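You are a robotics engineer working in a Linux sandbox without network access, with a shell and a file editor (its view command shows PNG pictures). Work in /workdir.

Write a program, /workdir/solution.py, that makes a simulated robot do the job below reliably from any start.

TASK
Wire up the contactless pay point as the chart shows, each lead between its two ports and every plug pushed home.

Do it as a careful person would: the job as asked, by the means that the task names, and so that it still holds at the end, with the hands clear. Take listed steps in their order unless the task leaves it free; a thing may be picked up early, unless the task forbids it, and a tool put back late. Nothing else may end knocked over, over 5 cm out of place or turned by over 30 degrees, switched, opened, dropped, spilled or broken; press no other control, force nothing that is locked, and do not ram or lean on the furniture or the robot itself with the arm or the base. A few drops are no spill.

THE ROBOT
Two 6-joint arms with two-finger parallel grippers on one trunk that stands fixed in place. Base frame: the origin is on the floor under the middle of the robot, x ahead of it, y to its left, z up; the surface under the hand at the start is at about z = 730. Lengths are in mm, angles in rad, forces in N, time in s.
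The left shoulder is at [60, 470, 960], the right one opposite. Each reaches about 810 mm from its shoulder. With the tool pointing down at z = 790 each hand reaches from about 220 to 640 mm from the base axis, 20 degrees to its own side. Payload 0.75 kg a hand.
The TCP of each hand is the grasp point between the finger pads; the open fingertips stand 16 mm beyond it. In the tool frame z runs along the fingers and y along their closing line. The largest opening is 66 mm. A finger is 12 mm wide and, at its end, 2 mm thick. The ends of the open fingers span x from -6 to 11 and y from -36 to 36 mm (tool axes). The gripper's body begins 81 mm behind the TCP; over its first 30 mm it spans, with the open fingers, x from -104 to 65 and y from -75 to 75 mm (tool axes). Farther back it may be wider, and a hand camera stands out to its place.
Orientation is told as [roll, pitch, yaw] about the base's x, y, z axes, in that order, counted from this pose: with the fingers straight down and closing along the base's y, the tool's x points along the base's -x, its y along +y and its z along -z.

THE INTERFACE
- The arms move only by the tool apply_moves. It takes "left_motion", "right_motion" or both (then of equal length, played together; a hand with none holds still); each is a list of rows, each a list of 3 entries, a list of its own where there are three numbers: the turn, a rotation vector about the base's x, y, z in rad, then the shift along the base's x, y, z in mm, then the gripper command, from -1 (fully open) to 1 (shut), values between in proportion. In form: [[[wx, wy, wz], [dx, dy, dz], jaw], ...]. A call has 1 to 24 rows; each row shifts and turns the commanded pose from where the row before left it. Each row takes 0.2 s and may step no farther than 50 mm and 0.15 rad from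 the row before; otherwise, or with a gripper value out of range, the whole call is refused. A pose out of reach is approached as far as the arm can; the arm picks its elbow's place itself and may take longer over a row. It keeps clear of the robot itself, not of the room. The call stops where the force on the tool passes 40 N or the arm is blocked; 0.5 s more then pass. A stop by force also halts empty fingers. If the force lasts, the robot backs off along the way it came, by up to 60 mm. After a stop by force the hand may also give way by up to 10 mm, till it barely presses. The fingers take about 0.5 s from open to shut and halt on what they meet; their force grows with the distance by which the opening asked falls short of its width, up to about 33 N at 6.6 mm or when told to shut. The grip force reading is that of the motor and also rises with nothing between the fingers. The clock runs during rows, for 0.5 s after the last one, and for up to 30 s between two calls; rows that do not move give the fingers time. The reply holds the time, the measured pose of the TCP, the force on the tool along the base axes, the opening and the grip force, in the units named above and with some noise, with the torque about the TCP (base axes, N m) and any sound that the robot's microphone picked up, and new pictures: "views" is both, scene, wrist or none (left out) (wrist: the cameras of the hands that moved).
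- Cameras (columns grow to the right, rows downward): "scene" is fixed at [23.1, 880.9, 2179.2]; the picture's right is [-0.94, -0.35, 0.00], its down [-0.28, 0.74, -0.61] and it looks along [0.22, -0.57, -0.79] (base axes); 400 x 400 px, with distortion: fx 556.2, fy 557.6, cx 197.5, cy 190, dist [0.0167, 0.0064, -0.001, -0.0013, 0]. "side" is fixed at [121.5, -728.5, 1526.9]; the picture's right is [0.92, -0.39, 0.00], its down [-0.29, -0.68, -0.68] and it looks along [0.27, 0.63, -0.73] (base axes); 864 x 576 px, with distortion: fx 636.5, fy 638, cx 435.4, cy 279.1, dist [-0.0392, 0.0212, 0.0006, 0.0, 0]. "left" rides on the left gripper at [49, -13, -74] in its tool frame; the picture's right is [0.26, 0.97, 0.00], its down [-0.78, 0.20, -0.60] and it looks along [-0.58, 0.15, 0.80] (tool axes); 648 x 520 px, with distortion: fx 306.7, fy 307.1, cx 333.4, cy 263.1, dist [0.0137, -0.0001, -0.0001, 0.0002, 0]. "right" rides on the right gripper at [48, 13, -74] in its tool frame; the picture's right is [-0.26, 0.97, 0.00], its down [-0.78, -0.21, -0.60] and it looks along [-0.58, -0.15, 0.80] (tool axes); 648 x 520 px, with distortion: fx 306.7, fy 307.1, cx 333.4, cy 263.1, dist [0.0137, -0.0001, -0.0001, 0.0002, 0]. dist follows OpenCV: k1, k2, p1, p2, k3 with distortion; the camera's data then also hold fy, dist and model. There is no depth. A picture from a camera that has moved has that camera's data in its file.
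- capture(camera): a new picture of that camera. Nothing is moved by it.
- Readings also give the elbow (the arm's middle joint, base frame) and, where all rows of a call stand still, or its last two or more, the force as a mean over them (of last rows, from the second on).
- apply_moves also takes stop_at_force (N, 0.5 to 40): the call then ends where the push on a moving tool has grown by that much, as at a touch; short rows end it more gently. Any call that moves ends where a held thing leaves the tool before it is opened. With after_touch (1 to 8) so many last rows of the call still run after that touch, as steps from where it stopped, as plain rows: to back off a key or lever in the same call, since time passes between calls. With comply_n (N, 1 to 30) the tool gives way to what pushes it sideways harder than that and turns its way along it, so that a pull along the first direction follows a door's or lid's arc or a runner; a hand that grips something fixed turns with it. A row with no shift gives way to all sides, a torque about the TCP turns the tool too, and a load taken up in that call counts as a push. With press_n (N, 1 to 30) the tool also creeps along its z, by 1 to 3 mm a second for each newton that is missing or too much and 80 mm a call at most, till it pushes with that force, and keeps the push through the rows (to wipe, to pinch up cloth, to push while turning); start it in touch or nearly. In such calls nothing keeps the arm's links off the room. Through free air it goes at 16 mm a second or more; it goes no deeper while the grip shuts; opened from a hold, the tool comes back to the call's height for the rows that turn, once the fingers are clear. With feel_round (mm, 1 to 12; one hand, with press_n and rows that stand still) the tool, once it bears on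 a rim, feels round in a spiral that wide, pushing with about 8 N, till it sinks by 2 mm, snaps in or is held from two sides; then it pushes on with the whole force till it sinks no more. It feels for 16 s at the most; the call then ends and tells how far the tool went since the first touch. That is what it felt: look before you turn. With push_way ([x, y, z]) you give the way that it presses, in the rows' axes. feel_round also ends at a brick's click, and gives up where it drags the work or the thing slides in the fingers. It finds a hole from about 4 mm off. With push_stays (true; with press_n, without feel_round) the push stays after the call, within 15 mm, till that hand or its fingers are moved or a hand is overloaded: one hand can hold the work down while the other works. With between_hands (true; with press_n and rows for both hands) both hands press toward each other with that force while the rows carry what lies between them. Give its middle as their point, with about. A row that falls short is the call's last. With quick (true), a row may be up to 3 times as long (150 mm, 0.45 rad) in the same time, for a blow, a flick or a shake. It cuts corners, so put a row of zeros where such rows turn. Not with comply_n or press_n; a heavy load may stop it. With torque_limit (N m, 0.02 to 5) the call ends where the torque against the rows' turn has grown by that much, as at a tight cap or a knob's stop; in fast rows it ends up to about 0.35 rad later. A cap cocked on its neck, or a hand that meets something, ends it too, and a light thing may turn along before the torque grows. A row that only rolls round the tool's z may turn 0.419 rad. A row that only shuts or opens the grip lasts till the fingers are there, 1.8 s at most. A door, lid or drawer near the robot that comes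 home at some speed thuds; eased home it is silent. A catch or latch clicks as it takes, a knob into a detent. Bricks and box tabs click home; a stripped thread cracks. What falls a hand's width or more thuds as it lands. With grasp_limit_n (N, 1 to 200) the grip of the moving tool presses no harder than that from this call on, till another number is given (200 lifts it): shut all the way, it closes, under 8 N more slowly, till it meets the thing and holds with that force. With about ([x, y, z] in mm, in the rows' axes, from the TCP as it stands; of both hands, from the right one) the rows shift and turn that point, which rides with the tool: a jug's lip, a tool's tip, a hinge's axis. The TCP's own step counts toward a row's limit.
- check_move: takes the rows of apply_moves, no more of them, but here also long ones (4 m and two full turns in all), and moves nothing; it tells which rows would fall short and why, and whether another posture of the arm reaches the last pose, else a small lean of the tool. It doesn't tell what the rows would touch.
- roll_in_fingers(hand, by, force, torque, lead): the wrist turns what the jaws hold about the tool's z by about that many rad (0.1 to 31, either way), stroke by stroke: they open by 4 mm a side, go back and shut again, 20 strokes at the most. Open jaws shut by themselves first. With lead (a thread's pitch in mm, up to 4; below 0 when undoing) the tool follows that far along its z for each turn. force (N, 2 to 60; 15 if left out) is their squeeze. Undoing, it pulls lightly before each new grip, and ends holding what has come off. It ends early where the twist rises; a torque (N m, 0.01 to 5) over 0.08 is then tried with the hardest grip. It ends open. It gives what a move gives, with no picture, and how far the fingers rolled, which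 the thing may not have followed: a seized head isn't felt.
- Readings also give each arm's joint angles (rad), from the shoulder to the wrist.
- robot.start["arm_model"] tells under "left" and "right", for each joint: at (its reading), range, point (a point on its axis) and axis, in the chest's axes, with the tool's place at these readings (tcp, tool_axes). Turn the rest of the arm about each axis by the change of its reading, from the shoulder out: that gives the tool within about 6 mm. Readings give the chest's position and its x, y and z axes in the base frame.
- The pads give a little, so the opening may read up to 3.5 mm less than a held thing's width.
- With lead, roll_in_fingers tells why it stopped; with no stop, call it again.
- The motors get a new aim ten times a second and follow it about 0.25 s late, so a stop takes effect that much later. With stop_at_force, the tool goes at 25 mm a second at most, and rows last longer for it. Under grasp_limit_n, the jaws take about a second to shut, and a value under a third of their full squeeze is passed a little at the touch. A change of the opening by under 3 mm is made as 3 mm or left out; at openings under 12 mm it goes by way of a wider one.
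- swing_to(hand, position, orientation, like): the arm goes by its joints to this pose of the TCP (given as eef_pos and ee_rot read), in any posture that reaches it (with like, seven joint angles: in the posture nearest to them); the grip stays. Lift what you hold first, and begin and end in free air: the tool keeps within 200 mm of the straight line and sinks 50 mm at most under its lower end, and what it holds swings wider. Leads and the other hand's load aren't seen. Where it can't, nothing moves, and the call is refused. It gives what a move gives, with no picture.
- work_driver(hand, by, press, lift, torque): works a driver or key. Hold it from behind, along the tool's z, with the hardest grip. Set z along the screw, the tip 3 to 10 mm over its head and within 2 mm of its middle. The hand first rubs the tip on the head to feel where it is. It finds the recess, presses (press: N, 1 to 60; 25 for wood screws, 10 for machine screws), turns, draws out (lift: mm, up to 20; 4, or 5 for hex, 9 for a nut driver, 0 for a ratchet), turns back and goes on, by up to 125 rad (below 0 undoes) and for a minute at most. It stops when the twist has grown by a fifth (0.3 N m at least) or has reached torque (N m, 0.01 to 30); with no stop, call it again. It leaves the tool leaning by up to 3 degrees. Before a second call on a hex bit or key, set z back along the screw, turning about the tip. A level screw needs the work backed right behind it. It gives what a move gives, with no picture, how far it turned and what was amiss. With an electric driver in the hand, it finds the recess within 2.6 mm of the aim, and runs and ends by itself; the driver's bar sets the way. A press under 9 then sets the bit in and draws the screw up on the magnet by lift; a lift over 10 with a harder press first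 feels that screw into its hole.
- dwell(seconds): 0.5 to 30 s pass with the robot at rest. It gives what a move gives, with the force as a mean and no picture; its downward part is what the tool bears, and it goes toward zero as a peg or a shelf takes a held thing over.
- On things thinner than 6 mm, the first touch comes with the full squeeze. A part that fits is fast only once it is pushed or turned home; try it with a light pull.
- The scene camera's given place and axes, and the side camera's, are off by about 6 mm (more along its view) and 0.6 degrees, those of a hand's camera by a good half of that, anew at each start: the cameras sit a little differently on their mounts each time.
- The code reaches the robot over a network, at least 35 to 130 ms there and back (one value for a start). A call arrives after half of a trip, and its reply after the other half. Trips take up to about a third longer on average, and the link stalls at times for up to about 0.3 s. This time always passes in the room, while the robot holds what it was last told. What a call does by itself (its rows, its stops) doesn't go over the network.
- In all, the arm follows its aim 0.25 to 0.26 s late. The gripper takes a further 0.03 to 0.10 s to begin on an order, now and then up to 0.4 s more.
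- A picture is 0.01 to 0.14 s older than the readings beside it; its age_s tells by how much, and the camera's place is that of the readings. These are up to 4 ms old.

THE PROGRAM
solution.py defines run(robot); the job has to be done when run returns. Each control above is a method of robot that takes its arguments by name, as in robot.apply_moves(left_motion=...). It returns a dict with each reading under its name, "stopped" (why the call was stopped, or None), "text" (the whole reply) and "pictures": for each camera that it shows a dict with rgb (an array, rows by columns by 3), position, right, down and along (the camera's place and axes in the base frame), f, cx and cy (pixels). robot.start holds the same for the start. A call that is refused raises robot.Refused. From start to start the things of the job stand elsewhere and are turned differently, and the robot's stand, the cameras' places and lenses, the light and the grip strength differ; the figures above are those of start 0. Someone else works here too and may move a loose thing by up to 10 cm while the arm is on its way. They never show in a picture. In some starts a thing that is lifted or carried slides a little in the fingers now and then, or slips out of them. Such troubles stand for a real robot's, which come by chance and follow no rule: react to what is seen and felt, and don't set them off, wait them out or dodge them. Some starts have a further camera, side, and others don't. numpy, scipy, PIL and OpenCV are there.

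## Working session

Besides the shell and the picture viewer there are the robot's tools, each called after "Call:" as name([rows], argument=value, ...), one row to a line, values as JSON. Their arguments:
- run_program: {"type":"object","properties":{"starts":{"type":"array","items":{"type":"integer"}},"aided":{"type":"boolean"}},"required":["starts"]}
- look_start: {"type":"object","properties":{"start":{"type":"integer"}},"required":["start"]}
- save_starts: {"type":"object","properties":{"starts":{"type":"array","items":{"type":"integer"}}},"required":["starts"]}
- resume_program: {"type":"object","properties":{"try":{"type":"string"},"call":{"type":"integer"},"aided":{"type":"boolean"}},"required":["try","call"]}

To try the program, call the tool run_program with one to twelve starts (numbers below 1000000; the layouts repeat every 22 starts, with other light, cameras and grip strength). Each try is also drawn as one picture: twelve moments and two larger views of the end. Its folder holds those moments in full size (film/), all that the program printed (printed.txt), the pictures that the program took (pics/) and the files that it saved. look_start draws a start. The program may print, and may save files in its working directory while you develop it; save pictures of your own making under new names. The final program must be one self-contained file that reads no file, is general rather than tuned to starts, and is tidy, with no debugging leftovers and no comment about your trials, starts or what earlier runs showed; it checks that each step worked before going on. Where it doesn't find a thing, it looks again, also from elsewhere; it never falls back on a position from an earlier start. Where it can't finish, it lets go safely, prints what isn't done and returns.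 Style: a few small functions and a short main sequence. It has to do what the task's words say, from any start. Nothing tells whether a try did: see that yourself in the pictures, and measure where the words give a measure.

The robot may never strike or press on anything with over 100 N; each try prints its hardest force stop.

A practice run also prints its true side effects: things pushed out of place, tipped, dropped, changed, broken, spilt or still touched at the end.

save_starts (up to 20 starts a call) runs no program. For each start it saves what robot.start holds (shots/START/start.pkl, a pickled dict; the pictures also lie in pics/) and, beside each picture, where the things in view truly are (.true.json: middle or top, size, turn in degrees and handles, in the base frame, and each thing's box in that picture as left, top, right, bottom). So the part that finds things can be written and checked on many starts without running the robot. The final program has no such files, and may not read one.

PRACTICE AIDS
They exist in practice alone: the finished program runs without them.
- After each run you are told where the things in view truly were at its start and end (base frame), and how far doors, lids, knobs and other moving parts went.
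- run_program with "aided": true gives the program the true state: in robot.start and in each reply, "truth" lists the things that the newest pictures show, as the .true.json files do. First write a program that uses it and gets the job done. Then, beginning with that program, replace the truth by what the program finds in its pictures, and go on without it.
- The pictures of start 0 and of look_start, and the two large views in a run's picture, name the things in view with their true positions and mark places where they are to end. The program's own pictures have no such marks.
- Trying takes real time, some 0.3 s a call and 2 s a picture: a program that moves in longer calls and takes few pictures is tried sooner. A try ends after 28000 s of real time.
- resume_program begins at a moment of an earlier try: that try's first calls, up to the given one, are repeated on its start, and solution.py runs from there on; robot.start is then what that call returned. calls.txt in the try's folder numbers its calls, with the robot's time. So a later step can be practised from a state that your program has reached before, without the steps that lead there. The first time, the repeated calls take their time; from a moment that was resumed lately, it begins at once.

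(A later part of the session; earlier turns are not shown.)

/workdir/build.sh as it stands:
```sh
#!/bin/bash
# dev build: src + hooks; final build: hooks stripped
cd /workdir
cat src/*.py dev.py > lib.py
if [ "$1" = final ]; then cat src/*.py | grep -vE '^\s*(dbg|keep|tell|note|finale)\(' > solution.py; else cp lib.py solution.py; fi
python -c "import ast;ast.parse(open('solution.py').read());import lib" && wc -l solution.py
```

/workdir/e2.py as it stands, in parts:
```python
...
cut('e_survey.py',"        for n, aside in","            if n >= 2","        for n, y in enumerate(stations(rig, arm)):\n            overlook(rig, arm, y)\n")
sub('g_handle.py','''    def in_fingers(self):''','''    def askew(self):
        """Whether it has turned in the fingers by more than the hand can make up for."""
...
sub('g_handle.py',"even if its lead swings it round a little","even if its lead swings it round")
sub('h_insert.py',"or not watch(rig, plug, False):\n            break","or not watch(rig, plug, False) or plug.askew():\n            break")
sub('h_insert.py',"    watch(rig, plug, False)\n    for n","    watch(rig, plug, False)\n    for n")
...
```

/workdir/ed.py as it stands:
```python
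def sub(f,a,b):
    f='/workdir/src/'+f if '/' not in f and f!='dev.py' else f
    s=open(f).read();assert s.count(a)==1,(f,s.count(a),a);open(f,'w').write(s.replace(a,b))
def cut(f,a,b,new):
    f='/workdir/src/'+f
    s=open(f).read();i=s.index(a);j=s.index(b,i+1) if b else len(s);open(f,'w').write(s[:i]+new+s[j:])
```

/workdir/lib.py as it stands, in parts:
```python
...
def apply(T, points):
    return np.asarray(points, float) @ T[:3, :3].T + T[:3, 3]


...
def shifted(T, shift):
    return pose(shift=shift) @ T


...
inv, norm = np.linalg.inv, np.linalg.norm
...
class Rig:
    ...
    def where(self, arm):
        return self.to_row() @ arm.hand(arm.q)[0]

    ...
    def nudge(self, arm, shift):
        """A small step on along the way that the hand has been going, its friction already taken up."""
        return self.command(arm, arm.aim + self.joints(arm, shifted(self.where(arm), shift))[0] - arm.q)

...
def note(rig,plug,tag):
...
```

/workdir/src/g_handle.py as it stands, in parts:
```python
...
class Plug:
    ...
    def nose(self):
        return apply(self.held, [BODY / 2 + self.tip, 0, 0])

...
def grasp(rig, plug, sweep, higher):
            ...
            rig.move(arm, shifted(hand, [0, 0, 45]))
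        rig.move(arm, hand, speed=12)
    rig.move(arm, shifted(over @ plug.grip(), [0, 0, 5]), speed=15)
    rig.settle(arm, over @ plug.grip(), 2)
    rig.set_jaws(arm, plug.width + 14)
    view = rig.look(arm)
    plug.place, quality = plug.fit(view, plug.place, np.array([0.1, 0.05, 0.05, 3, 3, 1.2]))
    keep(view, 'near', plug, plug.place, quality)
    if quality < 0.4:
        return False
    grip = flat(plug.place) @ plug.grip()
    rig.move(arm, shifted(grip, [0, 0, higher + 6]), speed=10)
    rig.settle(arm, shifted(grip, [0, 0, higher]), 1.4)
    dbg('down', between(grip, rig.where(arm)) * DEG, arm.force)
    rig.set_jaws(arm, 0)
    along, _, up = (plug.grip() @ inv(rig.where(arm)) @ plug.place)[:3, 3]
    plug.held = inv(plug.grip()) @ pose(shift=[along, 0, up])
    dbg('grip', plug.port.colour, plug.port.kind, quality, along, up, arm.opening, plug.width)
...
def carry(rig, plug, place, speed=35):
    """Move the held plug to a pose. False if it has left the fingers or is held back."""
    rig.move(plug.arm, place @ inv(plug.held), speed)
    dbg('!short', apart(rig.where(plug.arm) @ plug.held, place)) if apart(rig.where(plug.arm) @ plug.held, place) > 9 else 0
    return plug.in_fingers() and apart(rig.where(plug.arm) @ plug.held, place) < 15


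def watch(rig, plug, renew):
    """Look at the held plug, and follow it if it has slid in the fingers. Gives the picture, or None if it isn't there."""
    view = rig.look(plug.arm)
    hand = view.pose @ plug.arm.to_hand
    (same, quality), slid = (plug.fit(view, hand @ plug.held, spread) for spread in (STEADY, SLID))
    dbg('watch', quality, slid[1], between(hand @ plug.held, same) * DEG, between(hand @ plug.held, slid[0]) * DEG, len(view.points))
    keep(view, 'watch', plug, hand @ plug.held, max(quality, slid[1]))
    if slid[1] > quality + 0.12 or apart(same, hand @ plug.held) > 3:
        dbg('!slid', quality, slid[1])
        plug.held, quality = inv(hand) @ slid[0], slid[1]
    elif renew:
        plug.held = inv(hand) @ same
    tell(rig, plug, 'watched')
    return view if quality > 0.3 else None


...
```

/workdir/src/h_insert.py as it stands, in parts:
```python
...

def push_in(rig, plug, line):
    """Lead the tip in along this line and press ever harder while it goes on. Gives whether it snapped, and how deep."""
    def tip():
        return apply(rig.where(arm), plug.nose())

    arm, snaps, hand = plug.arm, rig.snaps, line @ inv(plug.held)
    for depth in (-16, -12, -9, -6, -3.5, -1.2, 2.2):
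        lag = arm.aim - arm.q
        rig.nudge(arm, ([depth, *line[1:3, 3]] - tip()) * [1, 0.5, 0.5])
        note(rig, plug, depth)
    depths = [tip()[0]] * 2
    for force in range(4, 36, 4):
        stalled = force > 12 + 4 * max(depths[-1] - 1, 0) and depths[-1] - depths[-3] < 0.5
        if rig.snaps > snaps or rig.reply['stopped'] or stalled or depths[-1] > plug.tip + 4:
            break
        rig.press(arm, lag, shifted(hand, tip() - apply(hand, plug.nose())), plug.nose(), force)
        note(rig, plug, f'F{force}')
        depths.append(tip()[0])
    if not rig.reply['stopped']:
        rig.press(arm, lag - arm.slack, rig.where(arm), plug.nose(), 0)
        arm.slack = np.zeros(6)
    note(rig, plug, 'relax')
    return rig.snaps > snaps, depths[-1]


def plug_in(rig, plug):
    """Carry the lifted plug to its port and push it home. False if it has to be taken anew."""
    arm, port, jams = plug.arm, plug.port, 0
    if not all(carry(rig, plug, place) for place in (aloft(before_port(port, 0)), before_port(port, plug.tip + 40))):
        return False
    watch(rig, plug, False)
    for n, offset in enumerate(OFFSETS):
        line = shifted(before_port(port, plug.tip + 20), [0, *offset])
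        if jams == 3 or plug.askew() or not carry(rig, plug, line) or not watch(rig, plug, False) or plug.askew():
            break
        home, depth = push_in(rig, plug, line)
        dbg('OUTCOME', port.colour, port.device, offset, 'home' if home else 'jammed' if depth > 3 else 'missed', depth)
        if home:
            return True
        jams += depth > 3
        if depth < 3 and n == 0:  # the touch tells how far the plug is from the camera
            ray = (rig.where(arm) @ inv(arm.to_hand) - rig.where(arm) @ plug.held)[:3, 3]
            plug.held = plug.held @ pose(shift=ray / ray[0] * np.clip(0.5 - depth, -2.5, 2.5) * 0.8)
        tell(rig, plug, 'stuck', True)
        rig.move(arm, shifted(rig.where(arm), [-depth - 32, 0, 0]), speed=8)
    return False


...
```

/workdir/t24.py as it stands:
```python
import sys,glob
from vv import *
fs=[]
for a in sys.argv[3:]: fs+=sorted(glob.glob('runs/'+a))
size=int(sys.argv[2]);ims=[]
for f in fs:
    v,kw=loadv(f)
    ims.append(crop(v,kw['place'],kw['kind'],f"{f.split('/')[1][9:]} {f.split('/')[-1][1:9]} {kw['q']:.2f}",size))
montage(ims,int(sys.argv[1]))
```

View /workdir/tmp/m1.png

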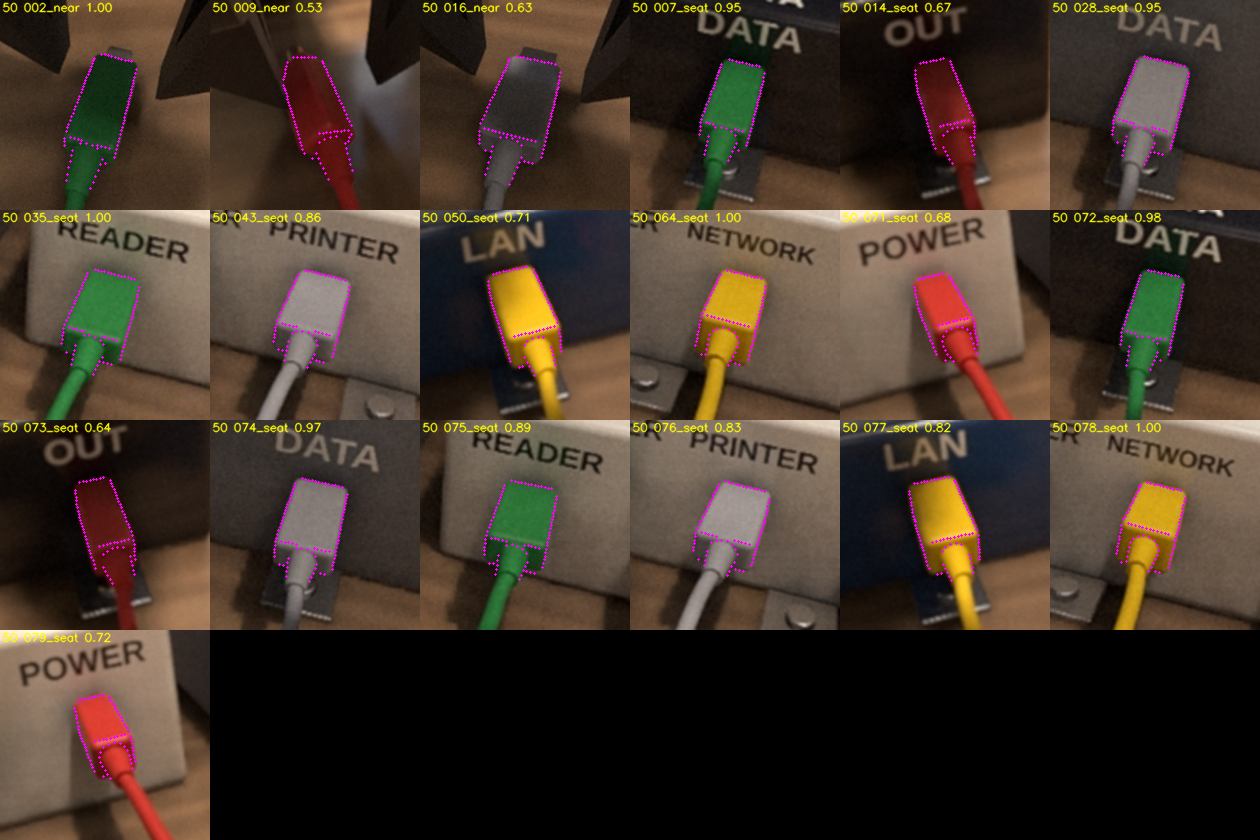

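```bash
cd /workdir; for s in 50 54; do grep -B8 "^OUTCOME red" runs/019_start$s/dev.txt | cut -c1-110; done; grep -n -B3 -A6 "put down" runs/019_start5[04]/dev.txt | grep -v "^.*    F\|    -" | cut -c14-170 | head -40
```

```text
    -3.50 [-3.4 0.4 -0.3] [-0.2 0.1 0.7] [-6.8 -3.3 1.9] 6  
    -1.20 [-2.0 -0.2 0.5] [-0.2 0.1 0.7] [-6.7 -3.6 1.9] 7  
    2.20 [0.7 0.7 0.0] [-0.3 0.2 0.8] [-7.8 -3.5 2.0] 9  
    F4 [1.9 0.2 0.2] [0.1 -0.1 0.0] [-7.0 -1.6 2.6] 12  
    F8 [2.4 -0.0 -0.3] [0.2 0.1 0.2] [-12.6 -1.8 1.2] 20  
    F12 [4.6 -0.3 -0.6] [0.2 -0.3 -0.1] [-14.1 -0.9 -0.5] 26  
    F16 [8.4 -0.2 -0.9] [0.1 -0.3 0.1] [-19.1 -2.7 -1.4] 33 ['heard: snap'] 
    relax [8.5 -0.3 -0.8] [0.2 -0.3 0.0] [-7.5 -3.2 3.1] 8  
OUTCOME red battery pack (0, 0) home 8.38
--
    -1.20 [-1.8 0.1 -0.2] [0.1 -0.0 0.1] [-7.0 -9.5 2.5] 7  
    2.20 [1.1 0.7 -0.3] [0.1 0.1 0.2] [-7.7 -9.9 3.3] 8  
    F4 [2.0 -0.1 -0.5] [0.0 -0.0 0.1] [-8.3 -6.7 2.5] 21  
    F8 [2.7 -0.6 -0.5] [-0.1 -0.1 0.1] [-10.3 -4.1 1.7] 38  
    F12 [4.0 -0.3 -0.6] [-0.2 -0.1 0.4] [-14.1 -5.5 0.0] 55  
    F16 [5.5 -0.1 -0.8] [-0.1 -0.3 0.5] [-19.4 -6.5 0.9] 72  
    F20 [8.8 -0.2 -0.7] [-0.2 -0.5 0.3] [-21.0 -7.9 -0.6] 76 ['heard: snap'] 
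    relax [8.9 -0.2 -0.4] [-0.2 -0.6 0.4] [1.0 3.3 1.7] 9  
OUTCOME red till hub (0, 0) home 8.75
    2.20 [1.3 0.3 0.2] [0.2 -0.0 -0.3] [-9.0 -1.7 2.1] 7  
    F4 [2.2 0.0 0.3] [-0.0 -0.1 -0.1] [-9.5 -1.1 0.7] 11  
    F8 [2.2 0.1 0.4] [-0.0 0.1 -0.1] [-14.8 -1.0 -0.0] 18  
    F12 [2.6 0.0 0.0] [0.0 0.1 -0.2] [-21.2 -1.8 0.3] 23  
    F16 [5.8 -0.3 -0.4] [0.2 -0.5 -0.3] [-19.2 -0.7 -3.1] 27  
    F20 [7.6 -0.2 -0.6] [0.3 -0.6 -0.2] [-22.2 0.1 -4.0] 34  
    F24 [10.7 -0.2 -0.7] [0.6 -0.7 -0.6] [-27.3 -0.5 -4.5] 39 ['heard: snap'] 
    relax [10.6 -0.4 -0.7] [0.7 -0.7 -0.7] [-6.8 -1.4 5.6] 6  
OUTCOME red battery pack (0, 0) home 10.71
--
    -3.50 [-2.9 -0.3 -0.2] [-0.2 0.2 0.0] [-8.5 -7.0 1.7] 7  
    -1.20 [-1.3 1.1 0.4] [-0.2 0.2 0.0] [-9.0 -7.3 2.2] 6  
    2.20 [1.3 1.0 -0.3] [-0.2 0.2 -0.0] [-9.2 -7.1 1.9] 7  
    F4 [2.7 0.7 -0.7] [0.0 0.1 -0.1] [-7.3 -2.9 2.8] 16  
    F8 [5.0 -0.8 -1.0] [-0.0 -0.1 -0.2] [-12.8 -4.1 1.4] 27  
    F12 [6.7 -0.5 -1.3] [0.1 -0.2 -0.2] [-23.2 -8.9 4.0] 41  
    F16 [11.1 -0.4 -1.5] [0.3 -0.4 -0.5] [-23.2 -5.8 1.3] 51 ['heard: snap'] 
    relax [10.6 -0.6 -1.1] [0.3 -0.5 -0.5] [-5.6 -3.7 0.7] 10  
OUTCOME red till hub (0, 0) home 11.08
t50/dev.txt-66-  v019 watched
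t50/dev.txt-67-watch 0.17 0.19 [0.3 0.6 -0.1 0.3 0.1 -0.3] [0.3 0.4 -0.1 0.4 0.1 -0.4] 2
t50/dev.txt-68-  v020 watched
t50/dev.txt:69:put down [-138.0 152.0 5.0]
t50/dev.txt-70-===== grey receipt printer (-138, 152, 0) ('left', 0.33) 
t50/dev.txt-71-  v021 hover
t50/dev.txt-72-===== grey receipt printer (-134, 153, -20) ('left', 0.26) 
t50/dev.txt-73-  v022 hover
t50/dev.txt-74-down [-0.2 -0.2 0.0 -0.8 0.3 -0.7] [1.7 -0.9 3.7]
t50/dev.txt-75-grip grey usb-a 0.89 0.59 0.54 15.80 17

t50/dev.txt-200-!short 10.94
t50/dev.txt-201-watch 0.43 0.52 [-0.4 1.1 -0.1 0.1 -0.1 -0.7] [-0.2 -4.2 -0.1 -2.2 -0.5 2.7] 2
t50/dev.txt-202-  v056 watched
t50/dev.txt:203:put down [-82.0 72.0 6.5]
t50/dev.txt-204-===== yellow till hub (-82, 72, 0) ('left', 0.66) 
t50/dev.txt-205-  v057 hover
t50/dev.txt-206-===== yellow till hub (-80, 72, 34) ('left', 0.66) 
t50/dev.txt-207-  v058 hover
t50/dev.txt-208-down [0.1 -0.0 0.2 0.5 0.3 0.8] [-5.7 8.5 3.5]
t50/dev.txt-209-grip yellow rj45 0.95 -1.22 -1.12 13.80 15

t54/dev.txt-95-grip green usb-a 0.88 0.60 -0.42 16.00 17
t54/dev.txt-96-  v025 gripped
t54/dev.txt-97-!short 16.33
t54/dev.txt:98:put down [-114.0 120.0 5.0]
t54/dev.txt-99-===== green till hub (-114, 120, 0) ('left', 0.66) 
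t54/dev.txt-100-  v026 hover
t54/dev.txt-101-===== green till hub (-108, 119, -29) ('left', 0.66) 
t54/dev.txt-102-  v027 hover
t54/dev.txt-103-down [0.3 -0.1 -0.3 -0.2 1.1 0.6] [-9.9 13.6 16.2]
t54/dev.txt-104-grip green usb-a 0.82 0.50 -0.94 16.20 17
```

```bash
cd /workdir; python t24.py 4 300 '019_start50/v01[89]_watch*' '019_start50/v020_watch*' '019_start50/v02[5-7]_watch*' '019_start50/v05[56]_watch*'; grep "^watch" runs/019_start50/dev.txt | cut -c1-100 | sed -n 5,14p
```

```text
watch 0.51 0.51 [0.2 -0.8 -0.6 -0.2 0.3 0.0] [0.2 -2.0 -0.4 0.1 0.1 -0.4] 0
watch 0.51 0.46 [0.1 -1.0 -0.5 -0.2 0.4 0.2] [-0.0 -3.3 -0.1 0.5 0.1 -0.6] 1
watch 0.42 0.43 [0.3 0.2 0.1 0.6 -0.0 -0.2] [0.1 -0.3 -0.0 0.9 -0.0 -0.4] 1
watch 0.37 0.36 [-0.1 0.3 0.1 0.1 0.0 -0.2] [0.0 0.4 -0.0 0.1 0.1 -0.2] 2
watch 0.17 0.19 [0.3 0.6 -0.1 0.3 0.1 -0.3] [0.3 0.4 -0.1 0.4 0.1 -0.4] 2
watch 0.53 0.52 [0.4 0.5 0.5 0.1 -0.0 -0.2] [0.5 0.9 0.5 0.1 -0.0 -0.3] 0
watch 0.43 0.43 [-0.1 0.5 -0.0 0.1 0.1 -0.1] [0.0 0.8 -0.1 0.1 0.1 0.0] 2
watch 0.32 0.33 [-0.2 0.4 0.0 0.0 0.0 0.0] [-0.1 0.7 0.0 -0.1 0.0 0.2] 2
watch 0.60 0.58 [-0.0 0.5 0.8 0.1 0.0 0.2] [0.3 0.7 0.9 0.0 -0.0 0.2] 2
watch 0.79 0.76 [0.0 0.1 -0.3 0.0 0.1 -0.1] [0.0 -0.1 -0.3 0.1 0.1 -0.1] 2
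```

View /workdir/tmp/m1.png

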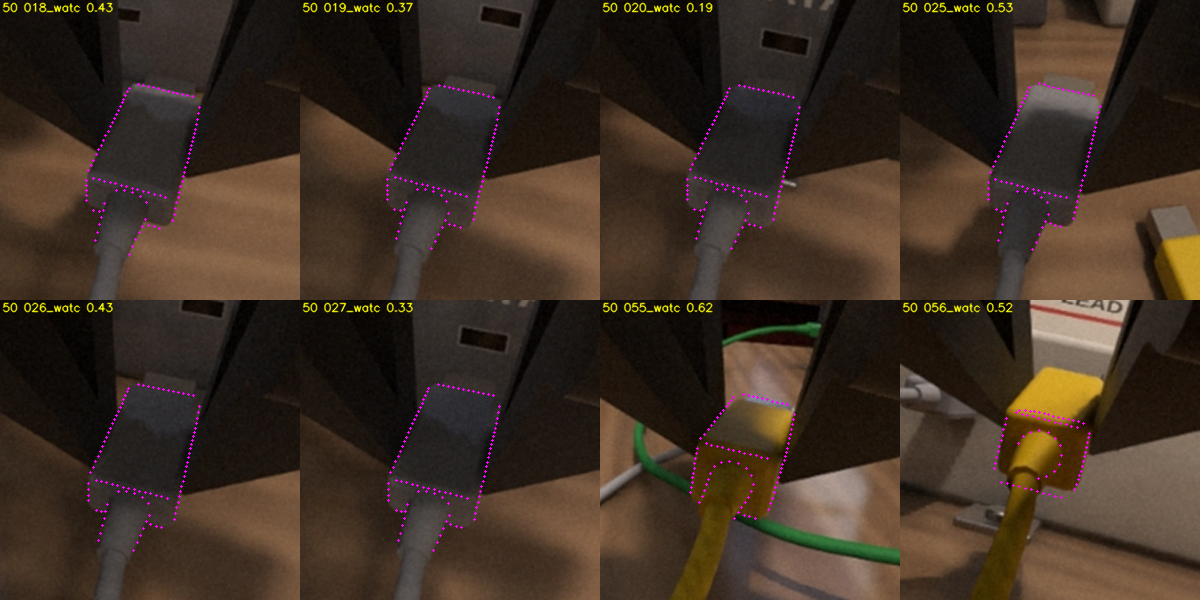

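```bash
cd /workdir; cat > e3.py <<'E'
from ed import *
sub('g_handle.py',"return view if quality > 0.3 else None","return view if quality > 0.12 else None")
sub('g_handle.py',"    if quality < 0.4:\n        return False","    if quality < 0.25:\n        return False")
sub('g_handle.py',"@ plug.held, place) < 15","@ plug.held, place) < 22")
sub('g_handle.py',"place) > 9 else 0","place) > 15 else 0")
cut('h_insert.py','def push_in','def plug_in','''def push_in(rig, plug, line):
    """Lead the tip in along this line and press ever harder while it goes on. Gives whether it snapped, and how deep."""
    def tip():
        return apply(rig.where(arm), plug.nose())

    def press(force):
        rig.press(arm, lag, shifted(hand, tip() - apply(hand, plug.nose())), plug.nose(), force)
        note(rig, plug, f'F{force}')
        depths.append(tip()[0])

    arm, snaps, hand = plug.arm, rig.snaps, line @ inv(plug.held)
    for depth in (-16, -12, -9, -6, -3.5, -1.2, 2.2):
        lag = arm.aim - arm.q
        rig.nudge(arm, ([depth, *line[1:3, 3]] - tip()) * [1, 0.5, 0.5])
        note(rig, plug, depth)
    depths = [tip()[0]] * 2
    for force in range(4, 36, 4):
        stalled = force > 12 + 4 * max(depths[-1] - 1, 0) and depths[-1] - depths[-3] < 0.5
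        if rig.reply['stopped'] or stalled or depths[-1] > plug.tip + 4:
            break
        if rig.snaps > snaps:  # the snap comes a little before the end
            if norm(arm.force) < 29:
                press(force - 1)
            break
        press(force)
    if not rig.reply['stopped']:
        rig.press(arm, lag - arm.slack, rig.where(arm), plug.nose(), 0)
        arm.slack = np.zeros(6)
    note(rig, plug, 'relax')
    return rig.snaps > snaps, depths[-1]


''')
E
python e3.py; ./build.sh
```

```text
1192 solution.py
```

Call:
run_program(starts=[52,53,55,57,58,59,60,61,62,63])

```text
start 52: the program ran to its end; ended at 524 s after 400 calls; force stops 0; side effects: none; picture: runs/020_start52/film.png
truly, at the start (base frame, mm): green lead middle [270.0, 146.0, 732.0]; green plug middle [357.0, 242.0, 734.0], turned -69.0 degrees; green plug middle [400.0, 134.0, 735.0], turned -69.0 degrees; grey lead middle [255.0, 19.0, 736.0]; grey plug middle [314.0, 139.0, 735.0], turned -51.0 degrees; grey plug middle [379.0, 44.0, 735.0], turned -51.0 degrees; yellow lead middle [273.0, -54.0, 733.0]; yellow plug middle [404.0, -38.0, 736.0], turned -109.0 degrees; yellow plug middle [366.0, -149.0, 737.0], turned -108.0 degrees; red lead middle [323.0, -185.0, 733.0]; red plug middle [442.0, -132.0, 736.0], turned -93.0 degrees; red plug middle [438.0, -248.0, 736.0], turned -92.0 degrees; column middle [355.0, -485.0, 743.0], turned -90.0 degrees
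truly, at the end (base frame, mm): green lead middle [374.0, 201.0, 747.0]; green plug middle [473.0, 330.0, 766.0], turned -90.0 degrees; green plug middle [474.0, 70.0, 766.0], turned -91.0 degrees; grey lead middle [362.0, 107.0, 746.0]; grey plug middle [474.0, 190.0, 765.0], turned -90.0 degrees; grey plug middle [474.0, 20.0, 766.0], turned -91.0 degrees; yellow lead middle [361.0, -109.0, 747.0]; yellow plug middle [476.0, -30.0, 766.0], turned -89.0 degrees; yellow plug middle [476.0, -190.0, 766.0], turned -90.0 degrees; red lead middle [370.0, -199.0, 746.0]; red plug middle [475.0, -80.0, 766.0], turned -89.0 degrees; red plug middle [475.0, -315.0, 766.0], turned -90.0 degrees; column middle [355.0, -485.0, 743.0], turned -90.0 degrees; bell foot middle [440.0, -525.0, 738.0], turned -90.0 degrees; sea disc middle [350.0, -565.0, 736.0], turned -90.0 degrees; round tier middle [440.0, -630.0, 739.0], turned -90.0 degrees

start 53: the program ran to its end; ended at 502 s after 368 calls; force stops 1, the hardest at 40 N; side effects: none; picture: runs/020_start53/film.png
truly, at the start (base frame, mm): green lead middle [303.0, 236.0, 732.0]; green plug middle [416.0, 300.0, 734.0], turned -87.0 degrees; green plug middle [423.0, 184.0, 735.0], turned -87.0 degrees; grey lead middle [361.0, -30.0, 732.0]; grey plug middle [429.0, 83.0, 735.0], turned -58.0 degrees; grey plug middle [489.0, -16.0, 735.0], turned -56.0 degrees; yellow lead middle [340.0, -136.0, 734.0]; yellow plug middle [464.0, -87.0, 737.0], turned -85.0 degrees; yellow plug middle [454.0, -184.0, 736.0], turned -88.0 degrees; red lead middle [322.0, -275.0, 733.0]; red plug middle [453.0, -263.0, 736.0], turned -110.0 degrees; red plug middle [410.0, -370.0, 736.0], turned -112.0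 degrees; column middle [405.0, -535.0, 743.0], turned -90.0 degrees; bell foot middle [490.0, -575.0, 738.0], turned -90.0 degrees
truly, at the end (base frame, mm): green lead middle [424.0, 149.0, 750.0]; green plug middle [523.0, 280.0, 766.0], turned -90.0 degrees; green plug middle [524.0, 20.0, 766.0], turned -90.0 degrees; grey lead middle [412.0, 60.0, 746.0]; grey plug middle [524.0, 140.0, 765.0], turned -90.0 degrees; grey plug middle [524.0, -30.0, 766.0], turned -90.0 degrees; yellow lead middle [411.0, -160.0, 746.0]; yellow plug middle [526.0, -80.0, 766.0], turned -89.0 degrees; yellow plug middle [526.0, -240.0, 766.0], turned -90.0 degrees; red lead middle [419.0, -249.0, 748.0]; red plug middle [525.0, -130.0, 766.0], turned -89.0 degrees; red plug middle [525.0, -365.0, 766.0], turned -90.0 degrees; column middle [405.0, -535.0, 743.0], turned -90.0 degrees; bell foot middle [490.0, -575.0, 738.0], turned -90.0 degrees; sea disc middle [400.0, -615.0, 736.0], turned -90.0 degrees; boat hull middle [310.0, -672.0, 743.0], turned -90.0 degrees

start 55: the program ran to its end; ended at 537 s after 391 calls; force stops 0; side effects: none; picture: runs/020_start55/film.png
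truly, at the start (base frame, mm): green lead middle [258.0, 166.0, 732.0]; green plug middle [336.0, 269.0, 734.0], turned -64.0 degrees; green plug middle [388.0, 165.0, 735.0], turned -64.0 degrees; grey lead middle [312.0, 28.0, 732.0]; grey plug middle [427.0, 90.0, 735.0], turned -88.0 degrees; grey plug middle [431.0, -26.0, 735.0], turned -88.0 degrees; yellow lead middle [333.0, -116.0, 733.0]; yellow plug middle [454.0, -62.0, 736.0], turned -92.0 degrees; yellow plug middle [450.0, -178.0, 736.0], turned -92.0 degrees; red lead middle [333.0, -343.0, 733.0]; red plug middle [455.0, -299.0, 736.0], turned -96.0 degrees; red plug middle [443.0, -414.0, 736.0], turned -96.0 degrees
truly, at the end (base frame, mm): green lead middle [423.0, 148.0, 750.0]; green plug middle [523.0, 280.0, 766.0], turned -89.0 degrees; green plug middle [524.0, 20.0, 766.0], turned -90.0 degrees; grey lead middle [412.0, 60.0, 747.0]; grey plug middle [524.0, 140.0, 766.0], turned -90.0 degrees; grey plug middle [524.0, -30.0, 766.0], turned -89.0 degrees; yellow lead middle [412.0, -162.0, 746.0]; yellow plug middle [526.0, -80.0, 766.0], turned -90.0 degrees; yellow plug middle [526.0, -240.0, 766.0], turned -90.0 degrees; red lead middle [419.0, -248.0, 749.0]; red plug middle [525.0, -130.0, 766.0], turned -90.0 degrees; red plug middle [525.0, -365.0, 766.0], turned -90.0 degrees; column middle [405.0, -535.0, 743.0], turned -90.0 degrees; bell foot middle [490.0, -575.0, 738.0], turned -90.0 degrees; sea disc middle [400.0, -615.0, 736.0], turned -90.0 degrees; boat hull middle [310.0, -672.0, 743.0], turned -90.0 degrees

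start 57: the program ran to its end; ended at 607 s after 431 calls; force stops 1, the hardest at 40 N; side effects: none; picture: runs/020_start57/film.png
truly, at the start (base frame, mm): green lead middle [274.0, 339.0, 732.0]; green plug middle [378.0, 416.0, 734.0], turned -80.0 degrees; green plug middle [399.0, 302.0, 735.0], turned -80.0 degrees; grey lead middle [355.0, 134.0, 732.0]; grey plug middle [427.0, 241.0, 735.0], turned -59.0 degrees; grey plug middle [486.0, 144.0, 735.0], turned -64.0 degrees; yellow lead middle [364.0, -14.0, 733.0]; yellow plug middle [470.0, 71.0, 736.0], turned -71.0 degrees; yellow plug middle [487.0, -38.0, 736.0], turned -80.0 degrees; red lead middle [350.0, -183.0, 733.0]; red plug middle [456.0, -108.0, 736.0], turned -81.0 degrees; red plug middle [474.0, -223.0, 736.0], turned -81.0 degrees
truly, at the end (base frame, mm): green lead middle [440.0, 219.0, 757.0]; green plug middle [523.0, 380.0, 766.0], turned -90.0 degrees; green plug middle [523.0, 119.0, 766.0], turned -88.0 degrees; grey lead middle [414.0, 168.0, 748.0]; grey plug middle [524.0, 240.0, 766.0], turned -90.0 degrees; grey plug middle [524.0, 70.0, 766.0], turned -91.0 degrees; yellow lead middle [411.0, -58.0, 746.0]; yellow plug middle [526.0, 20.0, 766.0], turned -90.0 degrees; yellow plug middle [526.0, -140.0, 766.0], turned -90.0 degrees; red lead middle [420.0, -148.0, 746.0]; red plug middle [525.0, -30.0, 766.0], turned -90.0 degrees; red plug middle [525.0, -265.0, 766.0], turned -90.0 degrees; column middle [405.0, -435.0, 743.0], turned -90.0 degrees; sea disc middle [400.0, -515.0, 736.0], turned -90.0 degrees; bell foot middle [490.0, -475.0, 738.0], turned -90.0 degrees; boat hull middle [310.0, -572.0, 743.0], turned -90.0 degrees

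start 58: the program did not end by itself; ended at 349 s after 248 calls; force stops 0; side effects: pay green lead b is still touched; picture: runs/020_start58/film.png
truly, at the start (base frame, mm): green lead middle [309.0, 115.0, 733.0]; green plug middle [378.0, 224.0, 734.0], turned -59.0 degrees; green plug middle [439.0, 126.0, 735.0], turned -60.0 degrees; grey lead middle [295.0, 53.0, 734.0]; grey plug middle [425.0, 55.0, 736.0], turned -114.0 degrees; grey plug middle [376.0, -50.0, 736.0], turned -117.0 degrees; yellow lead middle [340.0, -86.0, 733.0]; yellow plug middle [468.0, -55.0, 736.0], turned -104.0 degrees; yellow plug middle [443.0, -169.0, 736.0], turned -103.0 degrees; red lead middle [304.0, -335.0, 733.0]; red plug middle [433.0, -318.0, 736.0], turned -109.0 degrees; red plug middle [395.0, -428.0, 736.0], turned -109.0 degrees; column middle [405.0, -585.0, 743.0], turned -90.0 degrees
truly, at the end (base frame, mm): green lead middle [387.0, 137.0, 746.0]; green plug middle [523.0, 230.0, 766.0], turned -90.0 degrees; green plug middle [424.0, -6.0, 739.0], turned -95.0 degrees; grey lead middle [362.0, 54.0, 738.0]; grey plug middle [524.0, 89.0, 765.0], turned -86.0 degrees; grey plug middle [376.0, -51.0, 736.0], turned -128.0 degrees; yellow lead middle [340.0, -86.0, 733.0]; yellow plug middle [468.0, -55.0, 736.0], turned -104.0 degrees; yellow plug middle [443.0, -169.0, 736.0], turned -103.0 degrees; red lead middle [369.0, -376.0, 740.0]; red plug middle [434.0, -318.0, 736.0], turned -104.0 degrees; red plug middle [525.0, -415.0, 766.0], turned -89.0 degrees; wiring chart middle [791.0, -70.0, 903.0], turned -93.0 degrees

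start 59: the program ran to its end; ended at 644 s after 462 calls; force stops 0; side effects: none; picture: runs/020_start59/film.png
truly, at the start (base frame, mm): green lead middle [330.0, 416.0, 732.0]; green plug middle [459.0, 406.0, 734.0], turned -121.0 degrees; green plug middle [400.0, 306.0, 735.0], turned -121.0 degrees; grey lead middle [355.0, 149.0, 732.0]; grey plug middle [440.0, 247.0, 735.0], turned -67.0 degrees; grey plug middle [485.0, 140.0, 735.0], turned -67.0 degrees; yellow lead middle [337.0, 7.0, 733.0]; yellow plug middle [459.0, 58.0, 736.0], turned -93.0 degrees; yellow plug middle [452.0, -57.0, 736.0], turned -93.0 degrees; red lead middle [252.0, -232.0, 732.0]; red plug middle [331.0, -128.0, 736.0], turned -64.0 degrees; red plug middle [383.0, -232.0, 736.0], turned -64.0 degrees; column middle [405.0, -435.0, 743.0], turned -90.0 degrees; bell foot middle [490.0, -475.0, 738.0], turned -90.0 degrees
truly, at the end (base frame, mm): green lead middle [444.0, 214.0, 757.0]; green plug middle [523.0, 380.0, 766.0], turned -90.0 degrees; green plug middle [523.0, 119.0, 765.0], turned -86.0 degrees; grey lead middle [412.0, 167.0, 747.0]; grey plug middle [524.0, 240.0, 766.0], turned -90.0 degrees; grey plug middle [524.0, 70.0, 766.0], turned -91.0 degrees; yellow lead middle [412.0, -61.0, 746.0]; yellow plug middle [526.0, 20.0, 766.0], turned -90.0 degrees; yellow plug middle [526.0, -140.0, 766.0], turned -90.0 degrees; red lead middle [419.0, -148.0, 749.0]; red plug middle [525.0, -30.0, 767.0], turned -90.0 degrees; red plug middle [525.0, -265.0, 766.0], turned -90.0 degrees; column middle [405.0, -435.0, 743.0], turned -90.0 degrees; sea disc middle [400.0, -515.0, 736.0], turned -90.0 degrees; bell foot middle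 [490.0, -475.0, 738.0], turned -90.0 degrees; boat hull middle [310.0, -572.0, 743.0], turned -90.0 degrees

start 60: the program ran to its end; ended at 570 s after 400 calls; force stops 2, the hardest at 40 N; side effects: none; picture: runs/020_start60/film.png
truly, at the start (base frame, mm): green lead middle [264.0, 363.0, 732.0]; green plug middle [382.0, 417.0, 734.0], turned -92.0 degrees; green plug middle [379.0, 301.0, 735.0], turned -92.0 degrees; grey lead middle [330.0, -3.0, 732.0]; grey plug middle [417.0, 88.0, 735.0], turned -71.0 degrees; grey plug middle [463.0, -17.0, 735.0], turned -74.0 degrees; yellow lead middle [350.0, -21.0, 734.0]; yellow plug middle [472.0, 28.0, 736.0], turned -92.0 degrees; yellow plug middle [465.0, -86.0, 736.0], turned -95.0 degrees; red lead middle [317.0, -150.0, 734.0]; red plug middle [442.0, -147.0, 736.0], turned -116.0 degrees; red plug middle [403.0, -256.0, 736.0], turned -120.0 degrees; column middle [405.0, -435.0, 743.0], turned -90.0 degrees
truly, at the end (base frame, mm): green lead middle [424.0, 249.0, 747.0]; green plug middle [523.0, 380.0, 766.0], turned -89.0 degrees; green plug middle [524.0, 120.0, 766.0], turned -90.0 degrees; grey lead middle [423.0, 124.0, 746.0]; grey plug middle [524.0, 240.0, 766.0], turned -89.0 degrees; grey plug middle [524.0, 69.0, 766.0], turned -86.0 degrees; yellow lead middle [414.0, -44.0, 746.0]; yellow plug middle [526.0, 20.0, 766.0], turned -90.0 degrees; yellow plug middle [526.0, -140.0, 766.0], turned -90.0 degrees; red lead middle [420.0, -148.0, 747.0]; red plug middle [525.0, -30.0, 766.0], turned -90.0 degrees; red plug middle [525.0, -265.0, 766.0], turned -90.0 degrees; column middle [405.0, -435.0, 743.0], turned -90.0 degrees; sea disc middle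 [400.0, -515.0, 736.0], turned -90.0 degrees; bell foot middle [490.0, -475.0, 738.0], turned -90.0 degrees; boat hull middle [310.0, -572.0, 743.0], turned -90.0 degrees

start 61: the program ran to its end; ended at 527 s after 389 calls; force stops 1, the hardest at 40 N; side effects: none; picture: runs/020_start61/film.png
truly, at the start (base frame, mm): green lead middle [251.0, 228.0, 732.0]; green plug middle [329.0, 331.0, 734.0], turned -64.0 degrees; green plug middle [381.0, 227.0, 735.0], turned -64.0 degrees; grey lead middle [274.0, -53.0, 733.0]; grey plug middle [364.0, 46.0, 735.0], turned -71.0 degrees; grey plug middle [401.0, -65.0, 735.0], turned -68.0 degrees; yellow lead middle [314.0, -90.0, 733.0]; yellow plug middle [420.0, -13.0, 736.0], turned -80.0 degrees; yellow plug middle [441.0, -127.0, 736.0], turned -79.0 degrees; red lead middle [250.0, -310.0, 733.0]; red plug middle [363.0, -243.0, 736.0], turned -86.0 degrees; red plug middle [371.0, -359.0, 736.0], turned -86.0 degrees; wiring chart middle [747.0, 72.0, 903.0], turned -94.0 degrees
truly, at the end (base frame, mm): green lead middle [374.0, 200.0, 750.0]; green plug middle [473.0, 330.0, 766.0], turned -90.0 degrees; green plug middle [474.0, 70.0, 766.0], turned -90.0 degrees; grey lead middle [362.0, 108.0, 746.0]; grey plug middle [474.0, 190.0, 766.0], turned -90.0 degrees; grey plug middle [474.0, 20.0, 765.0], turned -90.0 degrees; yellow lead middle [362.0, -112.0, 746.0]; yellow plug middle [476.0, -30.0, 766.0], turned -90.0 degrees; yellow plug middle [476.0, -190.0, 766.0], turned -90.0 degrees; red lead middle [369.0, -198.0, 748.0]; red plug middle [475.0, -80.0, 766.0], turned -90.0 degrees; red plug middle [475.0, -315.0, 766.0], turned -90.0 degrees; column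 middle [355.0, -485.0, 743.0], turned -90.0 degrees; bell foot middle [440.0, -525.0, 738.0], turned -90.0 degrees; sea disc middle [350.0, -565.0, 736.0], turned -90.0 degrees; boat hull middle [260.0, -622.0, 743.0], turned -90.0 degrees

start 62: the program ran to its end; ended at 968 s after 690 calls; force stops 3, the hardest at 40 N; side effects: none; picture: runs/020_start62/film.png
truly, at the start (base frame, mm): green lead middle [289.0, 376.0, 732.0]; green plug middle [419.0, 381.0, 734.0], turned -114.0 degrees; green plug middle [372.0, 275.0, 735.0], turned -114.0 degrees; grey lead middle [282.0, 163.0, 732.0]; grey plug middle [412.0, 171.0, 735.0], turned -113.0 degrees; grey plug middle [367.0, 64.0, 735.0], turned -113.0 degrees; yellow lead middle [282.0, -92.0, 733.0]; yellow plug middle [381.0, -4.0, 736.0], turned -75.0 degrees; yellow plug middle [412.0, -116.0, 736.0], turned -75.0 degrees; red lead middle [287.0, -274.0, 733.0]; red plug middle [379.0, -181.0, 736.0], turned -71.0 degrees; red plug middle [417.0, -291.0, 736.0], turned -71.0 degrees
truly, at the end (base frame, mm): green lead middle [377.0, 195.0, 747.0]; green plug middle [473.0, 330.0, 767.0], turned -90.0 degrees; green plug middle [474.0, 70.0, 766.0], turned -90.0 degrees; grey lead middle [362.0, 108.0, 746.0]; grey plug middle [474.0, 190.0, 766.0], turned -90.0 degrees; grey plug middle [474.0, 20.0, 766.0], turned -90.0 degrees; yellow lead middle [361.0, -109.0, 746.0]; yellow plug middle [476.0, -30.0, 766.0], turned -90.0 degrees; yellow plug middle [476.0, -190.0, 766.0], turned -90.0 degrees; red lead middle [370.0, -198.0, 746.0]; red plug middle [475.0, -80.0, 766.0], turned -90.0 degrees; red plug middle [475.0, -315.0, 766.0], turned -90.0 degrees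; column middle [355.0, -485.0, 743.0], turned -90.0 degrees; bell foot middle [440.0, -525.0, 738.0], turned -90.0 degrees; sea disc middle [350.0, -565.0, 736.0], turned -90.0 degrees; boat hull middle [260.0, -622.0, 743.0], turned -90.0 degrees

start 63: the program ran to its end; ended at 594 s after 453 calls; force stops 0; side effects: none; picture: runs/020_start63/film.png
truly, at the start (base frame, mm): green lead middle [322.0, 285.0, 732.0]; green plug middle [382.0, 399.0, 734.0], turned -55.0 degrees; green plug middle [450.0, 305.0, 735.0], turned -55.0 degrees; grey lead middle [272.0, 90.0, 733.0]; grey plug middle [407.0, 122.0, 735.0], turned -102.0 degrees; grey plug middle [363.0, 0.0, 735.0], turned -104.0 degrees; yellow lead middle [319.0, -19.0, 733.0]; yellow plug middle [407.0, 74.0, 736.0], turned -75.0 degrees; yellow plug middle [455.0, -35.0, 736.0], turned -71.0 degrees; red lead middle [340.0, -252.0, 733.0]; red plug middle [438.0, -166.0, 736.0], turned -75.0 degrees; red plug middle [468.0, -277.0, 736.0], turned -75.0 degrees
truly, at the end (base frame, mm): green lead middle [423.0, 251.0, 749.0]; green plug middle [523.0, 380.0, 766.0], turned -89.0 degrees; green plug middle [524.0, 121.0, 766.0], turned -91.0 degrees; grey lead middle [412.0, 154.0, 745.0]; grey plug middle [524.0, 240.0, 765.0], turned -90.0 degrees; grey plug middle [524.0, 70.0, 766.0], turned -90.0 degrees; yellow lead middle [412.0, -61.0, 746.0]; yellow plug middle [526.0, 20.0, 766.0], turned -90.0 degrees; yellow plug middle [526.0, -140.0, 766.0], turned -90.0 degrees; red lead middle [419.0, -148.0, 748.0]; red plug middle [525.0, -30.0, 766.0], turned -90.0 degrees; red plug middle [525.0, -265.0, 766.0], turned -90.0 degrees; column middle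 [405.0, -435.0, 743.0], turned -90.0 degrees; sea disc middle [400.0, -515.0, 736.0], turned -90.0 degrees; bell foot middle [490.0, -475.0, 738.0], turned -90.0 degrees; boat hull middle [310.0, -572.0, 743.0], turned -90.0 degrees
```

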